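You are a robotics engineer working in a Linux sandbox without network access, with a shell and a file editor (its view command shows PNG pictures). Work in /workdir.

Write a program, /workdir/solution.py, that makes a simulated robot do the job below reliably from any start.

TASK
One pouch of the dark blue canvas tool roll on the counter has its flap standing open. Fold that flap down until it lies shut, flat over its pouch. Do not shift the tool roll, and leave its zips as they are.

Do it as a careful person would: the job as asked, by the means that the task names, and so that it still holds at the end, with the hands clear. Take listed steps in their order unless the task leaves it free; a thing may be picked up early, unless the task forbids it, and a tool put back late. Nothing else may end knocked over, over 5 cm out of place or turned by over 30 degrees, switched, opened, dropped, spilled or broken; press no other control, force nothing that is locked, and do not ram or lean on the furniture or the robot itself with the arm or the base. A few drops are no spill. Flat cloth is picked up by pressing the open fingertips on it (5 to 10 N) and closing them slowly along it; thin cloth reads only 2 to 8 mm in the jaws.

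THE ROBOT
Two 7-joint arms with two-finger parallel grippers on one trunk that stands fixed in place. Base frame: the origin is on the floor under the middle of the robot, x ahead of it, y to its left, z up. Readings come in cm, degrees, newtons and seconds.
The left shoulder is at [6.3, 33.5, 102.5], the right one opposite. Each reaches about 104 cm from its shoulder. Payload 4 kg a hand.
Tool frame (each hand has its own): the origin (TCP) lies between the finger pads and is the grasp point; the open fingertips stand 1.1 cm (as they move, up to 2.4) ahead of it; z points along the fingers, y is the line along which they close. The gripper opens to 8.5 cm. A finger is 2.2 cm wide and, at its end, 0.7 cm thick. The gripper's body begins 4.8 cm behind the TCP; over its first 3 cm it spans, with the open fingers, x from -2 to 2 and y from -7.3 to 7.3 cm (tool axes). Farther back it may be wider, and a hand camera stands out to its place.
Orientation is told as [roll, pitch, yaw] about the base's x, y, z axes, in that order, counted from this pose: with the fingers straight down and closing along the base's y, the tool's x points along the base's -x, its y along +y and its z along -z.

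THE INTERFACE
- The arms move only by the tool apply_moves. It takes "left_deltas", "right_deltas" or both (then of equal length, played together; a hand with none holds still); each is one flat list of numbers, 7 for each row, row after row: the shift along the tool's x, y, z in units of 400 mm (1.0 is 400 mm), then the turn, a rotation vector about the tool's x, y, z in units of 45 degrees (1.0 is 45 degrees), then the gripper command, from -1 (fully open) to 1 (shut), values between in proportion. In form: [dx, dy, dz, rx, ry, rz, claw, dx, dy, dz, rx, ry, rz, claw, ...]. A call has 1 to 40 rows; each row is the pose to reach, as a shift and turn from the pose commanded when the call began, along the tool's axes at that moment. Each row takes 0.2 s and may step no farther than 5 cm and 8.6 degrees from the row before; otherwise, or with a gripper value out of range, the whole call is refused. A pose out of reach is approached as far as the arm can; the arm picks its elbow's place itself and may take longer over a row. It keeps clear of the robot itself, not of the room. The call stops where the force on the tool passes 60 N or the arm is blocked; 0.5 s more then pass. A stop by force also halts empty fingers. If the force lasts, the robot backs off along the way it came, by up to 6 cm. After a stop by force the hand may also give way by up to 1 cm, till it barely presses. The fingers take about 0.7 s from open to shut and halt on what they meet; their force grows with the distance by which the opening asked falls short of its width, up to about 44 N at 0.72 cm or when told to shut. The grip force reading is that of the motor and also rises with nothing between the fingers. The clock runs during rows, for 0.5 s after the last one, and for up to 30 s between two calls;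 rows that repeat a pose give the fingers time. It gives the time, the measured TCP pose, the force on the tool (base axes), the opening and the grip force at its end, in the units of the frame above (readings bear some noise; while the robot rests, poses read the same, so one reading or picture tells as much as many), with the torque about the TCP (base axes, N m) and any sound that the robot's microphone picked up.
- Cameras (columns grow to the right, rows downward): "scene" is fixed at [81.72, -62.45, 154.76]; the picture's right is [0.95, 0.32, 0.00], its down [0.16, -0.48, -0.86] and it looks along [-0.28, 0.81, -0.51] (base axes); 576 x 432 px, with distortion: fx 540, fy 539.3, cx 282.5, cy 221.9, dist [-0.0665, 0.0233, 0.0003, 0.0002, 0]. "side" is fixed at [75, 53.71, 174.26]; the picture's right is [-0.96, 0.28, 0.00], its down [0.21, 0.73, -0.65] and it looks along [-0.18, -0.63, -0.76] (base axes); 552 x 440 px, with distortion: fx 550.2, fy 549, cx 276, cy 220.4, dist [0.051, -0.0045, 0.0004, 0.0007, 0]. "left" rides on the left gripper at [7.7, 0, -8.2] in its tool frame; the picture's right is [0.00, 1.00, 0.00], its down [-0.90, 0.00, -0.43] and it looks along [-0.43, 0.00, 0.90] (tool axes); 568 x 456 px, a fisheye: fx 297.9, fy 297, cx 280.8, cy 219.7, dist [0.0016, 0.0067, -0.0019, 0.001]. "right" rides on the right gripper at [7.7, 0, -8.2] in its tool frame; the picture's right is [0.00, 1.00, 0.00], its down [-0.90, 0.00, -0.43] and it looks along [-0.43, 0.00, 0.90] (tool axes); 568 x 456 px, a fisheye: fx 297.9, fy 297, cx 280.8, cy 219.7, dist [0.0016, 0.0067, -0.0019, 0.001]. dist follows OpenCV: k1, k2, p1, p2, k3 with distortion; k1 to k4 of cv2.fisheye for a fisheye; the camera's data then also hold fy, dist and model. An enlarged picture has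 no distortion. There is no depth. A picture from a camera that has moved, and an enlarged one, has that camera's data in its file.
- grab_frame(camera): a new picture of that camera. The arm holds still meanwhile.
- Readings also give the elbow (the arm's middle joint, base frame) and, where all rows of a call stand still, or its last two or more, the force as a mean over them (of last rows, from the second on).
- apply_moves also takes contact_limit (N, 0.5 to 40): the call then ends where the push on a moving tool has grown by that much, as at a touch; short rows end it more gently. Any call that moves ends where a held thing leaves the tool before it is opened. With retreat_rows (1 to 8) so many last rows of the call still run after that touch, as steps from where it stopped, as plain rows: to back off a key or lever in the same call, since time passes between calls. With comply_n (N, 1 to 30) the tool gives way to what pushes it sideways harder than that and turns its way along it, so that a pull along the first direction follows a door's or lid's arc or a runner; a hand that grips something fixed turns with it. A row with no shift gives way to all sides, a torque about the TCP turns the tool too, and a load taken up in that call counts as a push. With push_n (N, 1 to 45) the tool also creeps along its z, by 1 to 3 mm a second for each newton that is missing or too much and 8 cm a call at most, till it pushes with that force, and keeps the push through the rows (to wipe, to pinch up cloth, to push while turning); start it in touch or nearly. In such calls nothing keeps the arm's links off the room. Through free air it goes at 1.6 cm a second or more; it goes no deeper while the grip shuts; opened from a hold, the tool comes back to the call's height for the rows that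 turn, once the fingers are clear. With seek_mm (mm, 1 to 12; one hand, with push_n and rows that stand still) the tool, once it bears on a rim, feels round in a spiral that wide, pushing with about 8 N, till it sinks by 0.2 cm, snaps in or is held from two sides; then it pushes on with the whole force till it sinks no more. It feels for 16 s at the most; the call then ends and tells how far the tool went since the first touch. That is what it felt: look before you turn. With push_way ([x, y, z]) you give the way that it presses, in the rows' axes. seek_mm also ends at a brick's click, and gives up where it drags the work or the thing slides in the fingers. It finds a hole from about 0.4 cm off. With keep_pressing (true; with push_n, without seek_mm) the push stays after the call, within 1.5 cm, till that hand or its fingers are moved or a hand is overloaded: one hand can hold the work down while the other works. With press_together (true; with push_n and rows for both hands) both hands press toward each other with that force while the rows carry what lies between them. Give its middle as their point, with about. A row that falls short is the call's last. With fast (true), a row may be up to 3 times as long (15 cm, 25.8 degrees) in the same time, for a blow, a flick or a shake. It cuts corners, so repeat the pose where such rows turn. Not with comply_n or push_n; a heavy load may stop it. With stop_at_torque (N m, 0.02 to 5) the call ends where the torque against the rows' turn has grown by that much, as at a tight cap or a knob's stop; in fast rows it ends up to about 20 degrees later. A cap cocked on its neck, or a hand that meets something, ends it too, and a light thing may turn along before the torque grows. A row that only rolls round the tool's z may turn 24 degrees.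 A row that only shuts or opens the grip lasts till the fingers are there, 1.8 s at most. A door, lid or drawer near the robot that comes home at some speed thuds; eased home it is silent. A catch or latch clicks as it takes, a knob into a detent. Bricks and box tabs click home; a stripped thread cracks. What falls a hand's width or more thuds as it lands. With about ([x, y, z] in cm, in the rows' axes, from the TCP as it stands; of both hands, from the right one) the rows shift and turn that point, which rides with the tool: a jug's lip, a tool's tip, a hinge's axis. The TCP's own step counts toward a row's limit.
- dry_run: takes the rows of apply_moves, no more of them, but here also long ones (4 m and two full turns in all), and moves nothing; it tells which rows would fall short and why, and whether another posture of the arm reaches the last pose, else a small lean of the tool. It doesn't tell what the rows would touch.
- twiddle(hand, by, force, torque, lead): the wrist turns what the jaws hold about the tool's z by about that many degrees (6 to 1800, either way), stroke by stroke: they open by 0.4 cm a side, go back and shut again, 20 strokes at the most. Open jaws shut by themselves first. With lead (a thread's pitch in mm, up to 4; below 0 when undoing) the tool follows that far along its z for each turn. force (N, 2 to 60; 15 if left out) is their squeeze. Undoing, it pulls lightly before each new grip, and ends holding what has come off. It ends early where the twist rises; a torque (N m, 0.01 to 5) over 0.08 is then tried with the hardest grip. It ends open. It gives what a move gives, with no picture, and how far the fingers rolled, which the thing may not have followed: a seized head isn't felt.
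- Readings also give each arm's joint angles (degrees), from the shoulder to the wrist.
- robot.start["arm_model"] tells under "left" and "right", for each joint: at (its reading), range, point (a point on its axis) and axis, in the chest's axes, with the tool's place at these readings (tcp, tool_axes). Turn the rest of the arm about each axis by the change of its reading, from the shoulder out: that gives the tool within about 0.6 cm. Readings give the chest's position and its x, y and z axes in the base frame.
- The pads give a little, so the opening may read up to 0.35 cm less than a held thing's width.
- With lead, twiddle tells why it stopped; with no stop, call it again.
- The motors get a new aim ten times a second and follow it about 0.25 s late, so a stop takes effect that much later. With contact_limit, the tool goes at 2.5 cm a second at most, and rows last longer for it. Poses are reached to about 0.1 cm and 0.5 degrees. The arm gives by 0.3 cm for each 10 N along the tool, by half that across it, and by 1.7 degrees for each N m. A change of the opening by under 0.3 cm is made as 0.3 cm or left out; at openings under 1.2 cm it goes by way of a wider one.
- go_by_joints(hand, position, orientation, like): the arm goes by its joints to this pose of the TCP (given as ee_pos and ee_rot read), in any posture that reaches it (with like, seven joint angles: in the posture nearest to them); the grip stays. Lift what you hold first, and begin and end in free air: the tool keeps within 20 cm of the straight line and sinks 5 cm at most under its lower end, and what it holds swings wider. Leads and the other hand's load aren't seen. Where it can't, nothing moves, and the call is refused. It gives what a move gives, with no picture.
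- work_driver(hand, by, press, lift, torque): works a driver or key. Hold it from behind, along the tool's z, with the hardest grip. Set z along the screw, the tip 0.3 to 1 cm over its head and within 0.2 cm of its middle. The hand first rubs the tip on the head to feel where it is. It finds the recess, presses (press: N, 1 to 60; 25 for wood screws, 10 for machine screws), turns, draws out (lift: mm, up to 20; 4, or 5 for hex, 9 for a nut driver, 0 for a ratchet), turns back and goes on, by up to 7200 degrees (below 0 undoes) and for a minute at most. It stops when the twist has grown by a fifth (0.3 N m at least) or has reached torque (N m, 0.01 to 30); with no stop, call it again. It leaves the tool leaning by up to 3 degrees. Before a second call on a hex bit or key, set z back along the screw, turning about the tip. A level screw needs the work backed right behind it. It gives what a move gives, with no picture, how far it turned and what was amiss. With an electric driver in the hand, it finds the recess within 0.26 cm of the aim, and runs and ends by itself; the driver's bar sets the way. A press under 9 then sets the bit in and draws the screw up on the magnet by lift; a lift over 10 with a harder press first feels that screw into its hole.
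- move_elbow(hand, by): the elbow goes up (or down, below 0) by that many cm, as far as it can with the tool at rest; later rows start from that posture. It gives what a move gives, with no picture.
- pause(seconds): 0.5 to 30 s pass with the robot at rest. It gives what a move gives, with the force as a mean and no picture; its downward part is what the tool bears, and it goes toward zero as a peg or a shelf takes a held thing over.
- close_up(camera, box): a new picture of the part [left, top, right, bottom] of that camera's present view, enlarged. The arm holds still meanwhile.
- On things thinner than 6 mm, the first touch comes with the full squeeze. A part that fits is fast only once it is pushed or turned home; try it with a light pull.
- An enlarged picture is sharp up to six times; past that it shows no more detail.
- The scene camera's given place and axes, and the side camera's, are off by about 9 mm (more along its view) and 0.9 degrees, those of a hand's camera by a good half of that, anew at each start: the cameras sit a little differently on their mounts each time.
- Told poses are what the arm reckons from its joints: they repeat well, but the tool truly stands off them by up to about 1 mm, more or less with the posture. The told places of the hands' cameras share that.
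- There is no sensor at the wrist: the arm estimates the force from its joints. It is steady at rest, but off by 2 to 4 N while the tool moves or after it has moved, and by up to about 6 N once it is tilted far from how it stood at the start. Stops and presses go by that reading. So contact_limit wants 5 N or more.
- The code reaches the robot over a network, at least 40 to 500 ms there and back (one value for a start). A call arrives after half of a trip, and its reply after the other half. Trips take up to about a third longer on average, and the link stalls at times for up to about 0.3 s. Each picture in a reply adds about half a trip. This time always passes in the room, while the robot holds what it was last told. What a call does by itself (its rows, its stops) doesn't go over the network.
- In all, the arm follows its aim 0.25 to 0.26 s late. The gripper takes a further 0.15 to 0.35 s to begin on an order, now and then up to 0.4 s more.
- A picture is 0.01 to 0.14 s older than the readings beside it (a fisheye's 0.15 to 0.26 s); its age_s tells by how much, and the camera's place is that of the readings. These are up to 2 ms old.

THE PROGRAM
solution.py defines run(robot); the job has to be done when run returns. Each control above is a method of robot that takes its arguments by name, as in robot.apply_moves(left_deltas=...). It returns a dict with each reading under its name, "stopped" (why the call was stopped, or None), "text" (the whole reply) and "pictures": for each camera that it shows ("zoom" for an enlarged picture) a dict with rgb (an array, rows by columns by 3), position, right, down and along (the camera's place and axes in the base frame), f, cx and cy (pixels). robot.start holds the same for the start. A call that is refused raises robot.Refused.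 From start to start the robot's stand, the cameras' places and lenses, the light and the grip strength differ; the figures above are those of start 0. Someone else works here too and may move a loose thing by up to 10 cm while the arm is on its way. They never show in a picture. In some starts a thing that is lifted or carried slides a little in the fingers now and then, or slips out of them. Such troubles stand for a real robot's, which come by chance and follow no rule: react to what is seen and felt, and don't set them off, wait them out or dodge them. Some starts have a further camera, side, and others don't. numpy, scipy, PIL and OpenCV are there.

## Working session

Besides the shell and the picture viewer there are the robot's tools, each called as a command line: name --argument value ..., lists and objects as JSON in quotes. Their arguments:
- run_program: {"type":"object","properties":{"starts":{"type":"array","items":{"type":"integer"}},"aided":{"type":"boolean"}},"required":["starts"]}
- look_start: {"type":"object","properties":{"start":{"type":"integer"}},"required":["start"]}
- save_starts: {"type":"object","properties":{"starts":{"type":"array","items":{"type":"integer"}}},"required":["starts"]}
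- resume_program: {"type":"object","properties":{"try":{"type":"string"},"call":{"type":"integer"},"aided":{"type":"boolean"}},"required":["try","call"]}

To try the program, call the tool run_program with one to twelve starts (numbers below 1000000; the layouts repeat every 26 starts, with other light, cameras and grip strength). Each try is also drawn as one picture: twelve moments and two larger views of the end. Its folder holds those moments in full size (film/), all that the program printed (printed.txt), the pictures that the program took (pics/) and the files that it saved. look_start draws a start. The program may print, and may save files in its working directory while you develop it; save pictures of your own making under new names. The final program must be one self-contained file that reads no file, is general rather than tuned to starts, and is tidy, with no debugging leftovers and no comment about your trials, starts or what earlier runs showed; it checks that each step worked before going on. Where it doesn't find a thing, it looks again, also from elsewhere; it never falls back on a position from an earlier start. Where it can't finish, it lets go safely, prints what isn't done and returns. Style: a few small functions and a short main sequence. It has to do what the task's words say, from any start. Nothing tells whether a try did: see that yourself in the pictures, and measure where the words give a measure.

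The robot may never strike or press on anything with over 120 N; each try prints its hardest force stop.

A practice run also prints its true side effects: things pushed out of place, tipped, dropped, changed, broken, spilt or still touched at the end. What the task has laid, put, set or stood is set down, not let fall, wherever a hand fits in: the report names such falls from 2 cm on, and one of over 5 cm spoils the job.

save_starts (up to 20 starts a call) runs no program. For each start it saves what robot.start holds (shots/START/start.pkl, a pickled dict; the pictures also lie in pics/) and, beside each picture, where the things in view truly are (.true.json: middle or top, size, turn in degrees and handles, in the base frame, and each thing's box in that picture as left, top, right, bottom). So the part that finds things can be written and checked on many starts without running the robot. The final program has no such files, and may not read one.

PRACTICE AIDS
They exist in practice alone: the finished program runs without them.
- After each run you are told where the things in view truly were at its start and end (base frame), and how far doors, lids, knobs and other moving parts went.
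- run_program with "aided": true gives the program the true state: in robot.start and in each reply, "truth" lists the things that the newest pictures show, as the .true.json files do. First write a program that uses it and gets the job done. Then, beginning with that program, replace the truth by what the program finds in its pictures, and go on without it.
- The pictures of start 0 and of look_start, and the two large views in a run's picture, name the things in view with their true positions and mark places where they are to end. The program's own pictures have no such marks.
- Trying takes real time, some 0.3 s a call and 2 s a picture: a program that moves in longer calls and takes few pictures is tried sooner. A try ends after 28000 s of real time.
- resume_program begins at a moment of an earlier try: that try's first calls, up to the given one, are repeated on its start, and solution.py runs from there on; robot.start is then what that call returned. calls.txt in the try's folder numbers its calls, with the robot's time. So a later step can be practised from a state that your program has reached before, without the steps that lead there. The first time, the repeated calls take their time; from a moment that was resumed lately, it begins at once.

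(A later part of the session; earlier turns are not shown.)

```bash
cd /workdir && cmp solution.py clean.py && echo same && wc -l solution.py && ls runs | tail -15 && cat solution.py
```

```text
same
419 solution.py
009_start5
010_start14
010_start3
011_start2604
011_start2606
011_start2608
011_start2609
011_start2611
011_start2612
011_start2613
011_start2615
011_start2616
011_start2617
011_start2618
011_start2620
"""Fold the standing flap of the dark blue tool roll down over its pouch.

The hand cameras map the roll by stereo. The flap is the steep sheet that stands out of it, and
its pouch is the hollow beside it. Shut fingertips lead the flap round its hinge and pat it down.
Lengths are in cm and angles in degrees, in the base frame.
"""
from collections import namedtuple

import cv2
import numpy as np
from scipy import ndimage
from scipy.spatial.transform import Rotation

UP = np.array([0.0, 0.0, 1.0])
FINGERS_DOWN = np.diag([-1.0, 1.0, -1.0])
CAMERA = np.array([7.7, 0.0, -8.2])     # the hand camera's place in the tool frame
FINGERTIP = 2.4                         # shut fingertips stand this far ahead of the TCP
WRIST = 30.0                            # the wrist lies about this far behind the TCP
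OPEN, SHUT = -1.0, 1.0
PAT = 7                                 # the force that ends the last pat, in N
MOST_ROWS = 40
VIEW_LEAN = 55
# Places to search from: how far each hand is ahead, to its own side, up, and turned inward.
LOOKOUTS = ((50, 19, 126, 15), (56, 19, 130, 25), (48, 28, 128, -5), (40, 42, 128, -35))
# For each try at folding: where the tips bear, as a share of the flap's width, and the force limit.
STROKES = ((0.68, 8), (0.68, 9), (0.60, 10), (0.75, 12))

# A picture, the point that each pixel shows, the mask of measured cloth, and the roll's points.
Scan = namedtuple("Scan", "view points cloth roll")
# The arm that looks along the flap, its pose for that, and what it saw there before the folding.
Watch = namedtuple("Watch", "arm pose scan")
# The middle of a standing sheet's top edge, and the level direction in which the sheet runs.
Sheet = namedtuple("Sheet", "top along")
# The foot lies under the top edge, level with the pouch's far lip, which is span forward of it.
Flap = namedtuple("Flap", "foot along forward height span")


class NotDone(Exception):
    """The job cannot be carried on."""


def unit(vector):
    return np.asarray(vector, float) / np.linalg.norm(vector)


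def bearing(vector):
    return np.degrees(np.arctan2(vector[1], vector[0]))


def leaning(heading, lean):
    """Tool axes with the fingers leaning from straight down toward a heading, camera on top."""
    return Rotation.from_euler("yz", [lean, heading + 180], degrees=True).as_matrix() @ FINGERS_DOWN


# ---------------------------------------------------------------- moving

class Arm:
    """One arm, moved along straight lines between poses given as (position, tool axes)."""

    def __init__(self, robot, hand):
        self.robot, self.hand, self.reading, self.claw = robot, hand, robot.start, OPEN
        self.model = robot.start["arm_model"][hand]
        chest = np.array(robot.start["chest axes"]).T
        self.shoulder = robot.start["chest position"] + chest @ self.model["point"][1]
        self.side = np.sign(self.shoulder[1])

    def pose(self):
        turn = Rotation.from_euler("xyz", self.reading[f"{self.hand}_ee_rot"], degrees=True)
        return np.array(self.reading[f"{self.hand}_ee_pos"], float), turn.as_matrix() @ FINGERS_DOWN

    def rows(self, path, step):
        """The path as an argument of apply_moves, with its last row repeated to let the arm settle."""
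        origin, frame = place, axes = self.pose()
        length = np.linalg.norm(np.diff([origin] + [goal for goal, _ in path], axis=0), axis=1).sum()
        step = max(step, length / (MOST_ROWS - 1 - len(path)))
        rows = []
        for goal, goal_axes in path:
            turn = Rotation.from_matrix(axes.T @ goal_axes).as_rotvec()
            count = int(max(np.linalg.norm(goal - place) / step, np.degrees(np.linalg.norm(turn)) / 7)) + 1
            for share in np.arange(1, count + 1) / count:
                shift = frame.T @ (place + share * (goal - place) - origin)
                twist = Rotation.from_matrix(frame.T @ axes) * Rotation.from_rotvec(share * turn)
                rows.append([*shift / 40, *twist.as_rotvec(degrees=True) / 45, self.claw])
            place, axes = goal, goal_axes
        return {f"{self.hand}_deltas": np.ravel(rows + rows[-1:]).tolist()}

    def move(self, path, step=3.5, **options):
        """Follow the path; tell whether the hand got to its end."""
        self.reading = self.robot.apply_moves(**self.rows(path, step), **options)
        return not self.reading["stopped"] and np.linalg.norm(self.pose()[0] - path[-1][0]) < 1.0

    def travel(self, place, axes):
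        """Go through free air. A stop means that something is in the way: go back and give up."""
        origin = self.pose()
        arrived = self.move([(place, axes)])
        if self.reading["stopped"]:
            self.move([origin])
            raise NotDone(f"something is in the way of the {self.hand} arm")
        return arrived

    def reaches(self, path):
        return "every row is in reach" in self.robot.dry_run(**self.rows(path, 100))["text"]

    def picture(self):
        return self.robot.grab_frame(camera=self.hand)["pictures"][self.hand]

    def lookout(self, ahead, aside, height, inward):
        return np.array([ahead, self.side * aside, height]), leaning(-self.side * inward, VIEW_LEAN)

    def turn_camera_up(self):
        """Roll the hand by half a turn, the way that takes the last joint away from its end."""
        way = np.sign(self.model["at"][-1] * self.model["axis"][-1][2])
        for heading in (180 - 90 * way, 0):
            if not self.travel(np.array([41.0, self.side * 22, 124.0]), leaning(heading, 0)):
                raise NotDone(f"the {self.hand} hand did not turn its camera up")

    def back_off(self):
        """Lift the fingers up and back from whatever they are near."""
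        place, axes = self.pose()
        self.move([(place + 8 * UP - 3 * axes[:, 2], axes)], step=2)

    def park(self):
        self.travel(*self.lookout(*LOOKOUTS[0]))


# ---------------------------------------------------------------- seeing

def camera_axes(view):
    return np.array([view["right"], view["down"], view["along"]], float)


def lens_gain(view, angle):
    return np.polyval([*view["dist"][::-1], 1.0], angle ** 2)


def project(view, points):
    """The pixels at which a hand's fisheye camera sees these points."""
    x, y, z = np.moveaxis((points - view["position"]) @ camera_axes(view).T, -1, 0)
    radius = np.hypot(x, y) + 1e-9
    angle = np.arctan2(radius, z)
    scale = angle * lens_gain(view, angle) / radius
    return np.stack([view["cx"] + view["f"] * x * scale,
                     view["cy"] + view["fy"] * y * scale], -1).astype(np.float32)


def rays(view, stride=1):
    """The lines of sight of the picture's pixels, on a grid that is coarser by stride."""
    height, width = view["rgb"].shape[:2]
    u, v = np.meshgrid(*[(np.arange(n // stride) + 0.5) * n / (n // stride) - 0.5 for n in (width, height)])
    x, y = (u - view["cx"]) / view["f"], (v - view["cy"]) / view["fy"]
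    angle = radius = np.hypot(x, y) + 1e-9
    for _ in range(8):
        angle = radius / lens_gain(view, angle)
    scale = np.sin(angle) / radius
    return np.stack([x * scale, y * scale, np.cos(angle)], -1) @ camera_axes(view)


def grey(view):
    return np.log(cv2.GaussianBlur(view["rgb"].astype(np.float32).mean(2), (0, 0), 0.8) + 12)


def likeness(image, other, pixels):
    """Local correlation of an image with another one that is sampled at the given pixels."""
    def mean(values):
        return cv2.blur(values, (9, 9))

    def spread(values):
        return np.sqrt(np.maximum(mean(values ** 2) - mean(values) ** 2, 0) + 1e-4)

    other = cv2.remap(other, pixels, None, cv2.INTER_LINEAR)
    return (mean(image * other) - mean(image) * mean(other)) / (spread(image) * spread(other))


def stereo(view, others, near=18.0, far=110.0):
    """Sweep through the distances; give each pixel's point, and a mask of the trustworthy ones."""
    origin, image, coarse = view["position"], grey(view), rays(view, 4)
    images = [grey(other) for other in others]
    step = 0.7 / (view["f"] * max(3.0, *(np.linalg.norm(other["position"] - origin) for other in others)))
    nearness = np.arange(1 / far, 1 / near, step)
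    scores = np.empty((len(nearness), *image.shape), np.float32)
    for k, value in enumerate(nearness):
        maps = [cv2.resize(project(other, origin + coarse / value), image.shape[::-1]) for other in others]
        each = np.array([likeness(image, *pair) for pair in zip(images, maps)])
        scores[k] = (each.sum(0) - each.min(0)) / (len(others) - 1)     # the worst view may be hidden
    best = scores.argmax(0).clip(1, len(nearness) - 2)
    below, peak, above = (np.take_along_axis(scores, (best + k)[None], 0)[0] for k in (-1, 0, 1))
    level = best + np.clip(0.5 * (below - above) / np.minimum(below - 2 * peak + above, -1e-6), -1, 1)
    patches = np.where((peak > 0.55) & (peak >= np.maximum(below, above)), 16 * level, -1).astype(np.int16)
    cv2.filterSpeckles(patches, -1, 120, 20)
    return origin + rays(view) / (nearness[0] + step * level)[..., None], patches >= 0


def dark_blue(view):
    """Mask of the dark blue pixels, judged against the picture's brightest surfaces."""
    rgb = cv2.GaussianBlur(view["rgb"].astype(np.float32), (0, 0), 1.5) + 3
    level = rgb.mean(2)
    rgb /= np.median(rgb[level >= np.percentile(level, 80)], 0)
    return (rgb[..., 2] > 1.25 * rgb[..., 0]) & (rgb.mean(2) < 0.65)


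def thin_out(points, least):
    """One mean point for each cubic centimetre that holds enough points."""
    _, cell, count = np.unique(np.floor(points).astype(int), axis=0, return_inverse=True, return_counts=True)
    means = np.column_stack([np.bincount(cell.ravel(), column) / count for column in points.T])
    return means[count >= least]


def roll_points(blue):
    """Of the blue points, the patch that covers most ground: blue cabinet fronts cover little."""
    points = thin_out(blue, 3) if len(blue) else blue
    if len(points) < 300:
        return np.empty((0, 3))
    cell = tuple(((points - points.min(0)) // 2).astype(int).T)
    grid = np.zeros(np.max(cell, 1) + 1, bool)
    grid[cell] = True
    labels, count = ndimage.label(ndimage.binary_dilation(grid), np.ones((3, 3, 3)))
    labels *= grid
    widest = max(range(1, count + 1), key=lambda label: (labels == label).any(2).sum())
    points = points[labels[cell] == widest]
    return points[points[:, 2] > np.median(points[:, 2]) - 8]


def scan(arm, place, axes):
    """Map the roll from five pictures, taken in a small cross that ends at the given pose."""
    views = []
    for offset in ((0, 5), (4, 0), (0, -5), (-4, 0), (0, 0)):
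        arm.travel(place + axes[:, :2] @ offset, axes)
        views.append(arm.picture())
    points, sure = stereo(views[-1], views[:-1])
    cloth = sure & dark_blue(views[-1])
    return Scan(views[-1], points, cloth, roll_points(points[cloth]))


def lies_as_scanned(earlier, view):
    """Whether a new picture shows most of the cloth where an earlier scan had it."""
    match = likeness(grey(earlier.view), grey(view), project(view, earlier.points))
    return np.mean(match[earlier.cloth] > 0.5) > 0.6


# ---------------------------------------------------------------- finding the flap

def height_over_body(roll):
    """Each point's height over the plane in which most of the roll's upper side lies."""
    terms = np.column_stack([roll[:, :2] - roll[:, :2].mean(0), np.ones(len(roll))])
    height = roll[:, 2] - np.median(roll[:, 2])
    for _ in range(4):
        body = np.abs(height) < 4
        height = roll[:, 2] - terms @ np.linalg.lstsq(terms[body], roll[body, 2], rcond=None)[0]
    return height


def steep_patch(points, weights):
    """Mask of the points on the steep plane that bears the most weight."""
    best = np.zeros(len(points), bool)
    for a, b, c in points[np.random.default_rng(0).integers(len(points), size=(3000, 3))]:
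        normal = np.cross(b - a, c - a)
        size = np.linalg.norm(normal)
        if size > 5 and abs(normal[2]) < 0.6 * size:
            near = np.abs((points - a) @ normal) < 0.8 * size
            if weights[near].sum() > weights[best].sum():
                best = near
    return best


def find_sheet(roll):
    """The sheet that stands out of the roll, or None."""
    if len(roll) < 300:
        return None
    height = height_over_body(roll)
    points, height = roll[height > 2], height[height > 2]
    if np.sum(height > 6) < 15:
        return None
    patch = steep_patch(points, height)
    points, height = points[patch], height[patch]
    if np.sum(height > 6) < 15:
        return None
    centre = points.mean(0)
    normal = np.linalg.svd(points - centre, full_matrices=False)[2][2]
    along = unit(np.cross(UP, normal))
    along *= np.sign(along @ centre)
    rise = unit(UP - normal * normal[2])
    station, reach = (points - centre) @ along, (points - centre) @ rise
    first, last = np.percentile(station[height > 5], [3, 97])
    middle = (first + last) / 2
    central = np.abs(station - middle) < 3
    if last - first < 8 or central.sum() < 8:
        return None
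    return Sheet(centre + middle * along + np.percentile(reach[central], 95) * rise, along)


def profile(roll, origin, along, forward, length):
    """The roll's height in strips 1 cm wide, going forward from origin; NaN where it is unseen."""
    near = roll[np.abs((roll - origin) @ along) < 4]
    strip = np.floor((near - origin) @ forward)
    return np.array([np.median(near[strip == k, 2]) if np.sum(strip == k) >= 3 else np.nan
                     for k in range(length)])


def find_flap(roll, sheet):
    """How the sheet shuts: over the hollow beside it, level with its far lip. None if unclear."""
    sides = []
    for forward in (np.cross(sheet.along, UP), np.cross(UP, sheet.along)):
        heights = profile(roll, sheet.top, sheet.along, forward, 20)
        if np.isfinite(heights[4:11]).sum() < 2:
            return None
        sides.append((np.nanmedian(heights[4:11]), forward, heights))
    (floor, forward, heights), (other, _, _) = sorted(sides, key=lambda side: side[0])
    lip = (8 + np.flatnonzero(heights[8:] > floor + 2))[:5]
    if other - floor < 3.5 or len(lip) < 3:
        return None
    height = sheet.top[2] - np.median(heights[lip])
    span = np.clip(lip[0], 0.85 * height, 1.1 * height)
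    return Flap(sheet.top - height * UP, sheet.along, forward, height, span) if 6 < height < 20 else None


def lies_shut(roll, flap):
    """Whether nothing stands out of the roll any more and cloth covers the pouch level with its lip."""
    heights = profile(roll, flap.foot, flap.along, flap.forward, int(flap.span))[3:] - flap.foot[2]
    level = np.abs(heights[np.isfinite(heights)]) < 1.8
    return level.sum() >= max(3, 0.75 * len(level)) and find_sheet(roll) is None


# ---------------------------------------------------------------- the job

def search(arms):
    """Look about with both hands till the standing flap shows."""
    for lookout in LOOKOUTS:
        rolls = [scan(arm, *arm.lookout(*lookout)).roll for arm in arms]
        for roll in (np.vstack(rolls), *rolls):
            sheet = find_sheet(roll)
            if sheet is not None:
                return sheet
    raise NotDone("no standing flap was found on a dark blue tool roll")


def measure(arms):
    """Look along the flap, which shows both sides of it. Give the flap and the scan with its arm and pose."""
    for back, aside in ((26, 0), (30, 5), (30, -5)):
        sheet = search(arms)
        axes = leaning(bearing(sheet.along), VIEW_LEAN)
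        place = sheet.top - back * sheet.along + aside * axes[:, 1] + 25 * UP - axes @ CAMERA
        eye = min(arms, key=lambda arm: np.linalg.norm(place - WRIST * axes[:, 2] - arm.shoulder))
        seen = scan(eye, place, axes)
        closer = find_sheet(seen.roll)
        flap = closer and find_flap(seen.roll, closer)
        if flap and np.linalg.norm(closer.top - sheet.top) < 6:
            return flap, Watch(eye, (place, axes), seen)
    raise NotDone("the flap's hinge and pouch could not be made out")


def stroke(flap, share, axes):
    """TCP poses: over the flap's back, down behind it, round its hinge, and down onto the pouch."""
    def at(angle):
        turn = np.radians(angle)
        spoke = flap.span * np.cos(turn) * flap.forward + flap.height * np.sin(turn) * UP
        return flap.foot + share * spoke - FINGERTIP * axes[:, 2]

    behind = at(90) - 4 * flap.forward + UP
    arc = [(at(angle), axes) for angle in np.linspace(90, 20, 8)]
    return (behind + 9 * UP, axes), (behind, axes), arc, (at(0) - 3 * UP, axes)


def plan(arms, flap, share):
    """Choose the arm that comes from behind the flap, with its hand as upright as its reach allows."""
    spot = flap.foot + share * flap.span * flap.forward
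    for arm in sorted(arms, key=lambda arm: -unit(spot - arm.shoulder) @ flap.forward):
        for lean in (47, 53, 59):
            over, behind, arc, down = poses = stroke(flap, share, leaning(bearing(spot - arm.shoulder), lean))
            if arm.reaches([over, behind, *arc, down]):
                return arm, poses
    raise NotDone("the flap is out of reach")


def fold(arms, flap, watch, share, force):
    """Lead the flap down and pat it. Tell whether the fingertips came to rest level with the pouch's lip."""
    arm, (over, behind, arc, down) = plan(arms, flap, share)
    arm.claw = SHUT
    try:
        if not arm.travel(*over):
            return False
        if arm is not watch.arm and not lies_as_scanned(watch.scan, watch.arm.picture()):
            return False
        if not (arm.move([behind], 0.5, contact_limit=force) and arm.move(arc, 0.8, contact_limit=force)):
            return False
        arm.move([down], 0.2, contact_limit=PAT)
        place, axes = arm.pose()
        tip = place + FINGERTIP * axes[:, 2]
        return bool(arm.reading["stopped"]) and abs(tip[2] - flap.foot[2]) < 2.5
    finally:
        arm.back_off()
        arm.claw = OPEN
        arm.park()


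def shut_flap(arms):
    """Fold till the flap is felt and seen to lie shut; measure anew if the roll has moved meanwhile."""
    in_place = False
    for share, force in STROKES:
        if not in_place:
            flap, watch = measure(arms)
        felt = fold(arms, flap, watch, share, force)
        after = scan(watch.arm, *watch.pose)
        in_place = lies_as_scanned(watch.scan, after.view)
        if felt and in_place and lies_shut(after.roll, flap):
            watch.arm.park()
            return
    raise NotDone("the flap was not both felt and seen to lie shut")


def run(robot):
    arms = [Arm(robot, "left"), Arm(robot, "right")]
    try:
        for arm in arms:
            arm.turn_camera_up()
            arm.park()
        shut_flap(arms)
        print("Done: the flap lies shut over its pouch.")
    except (NotDone, robot.Refused) as reason:
        print(f"Not done, the flap may still stand open: {reason}")
```

View /workdir/runs/011_start2620/film.png

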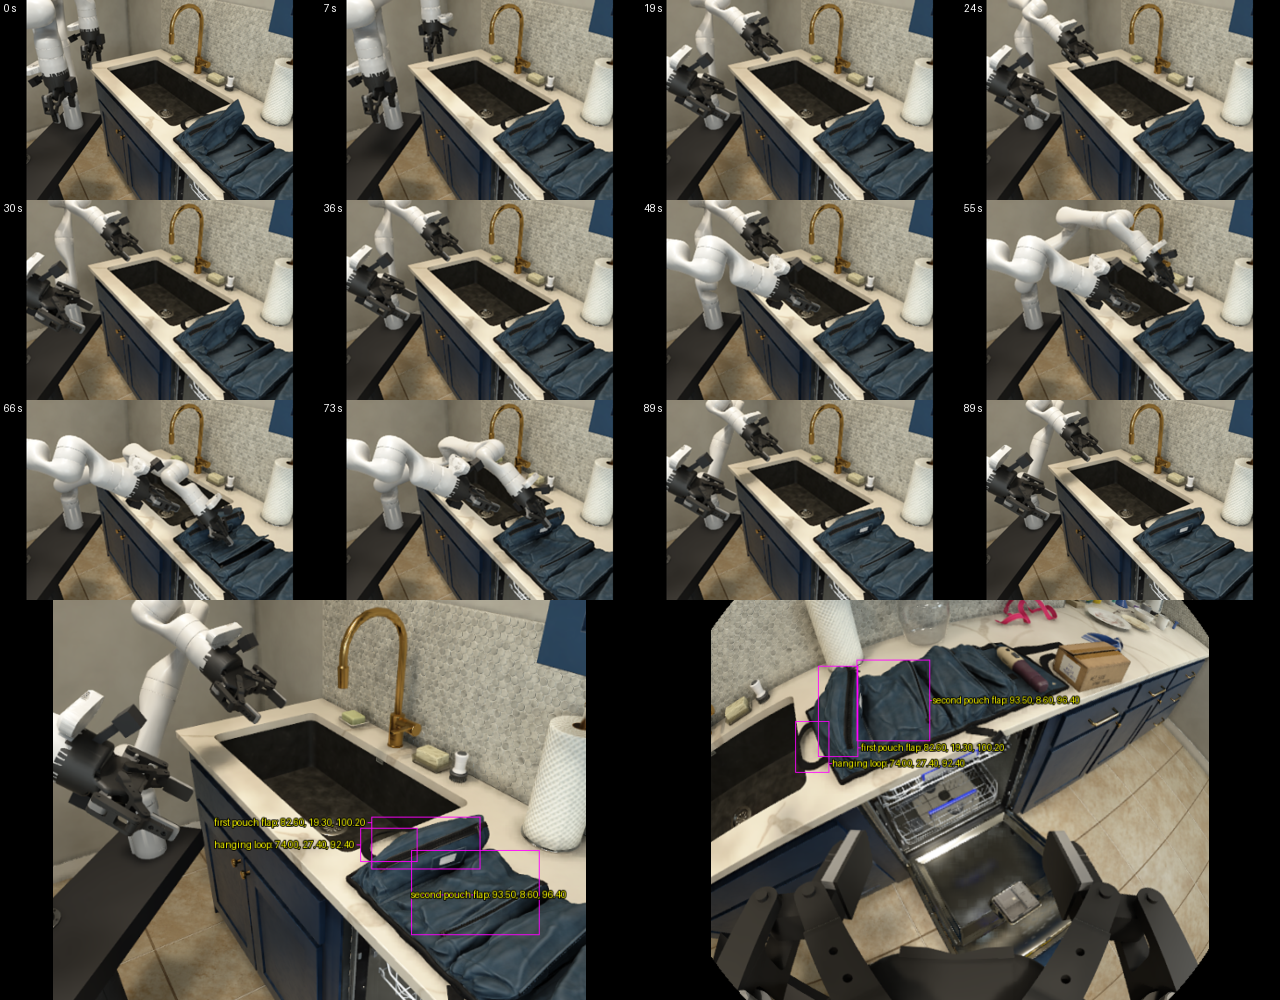

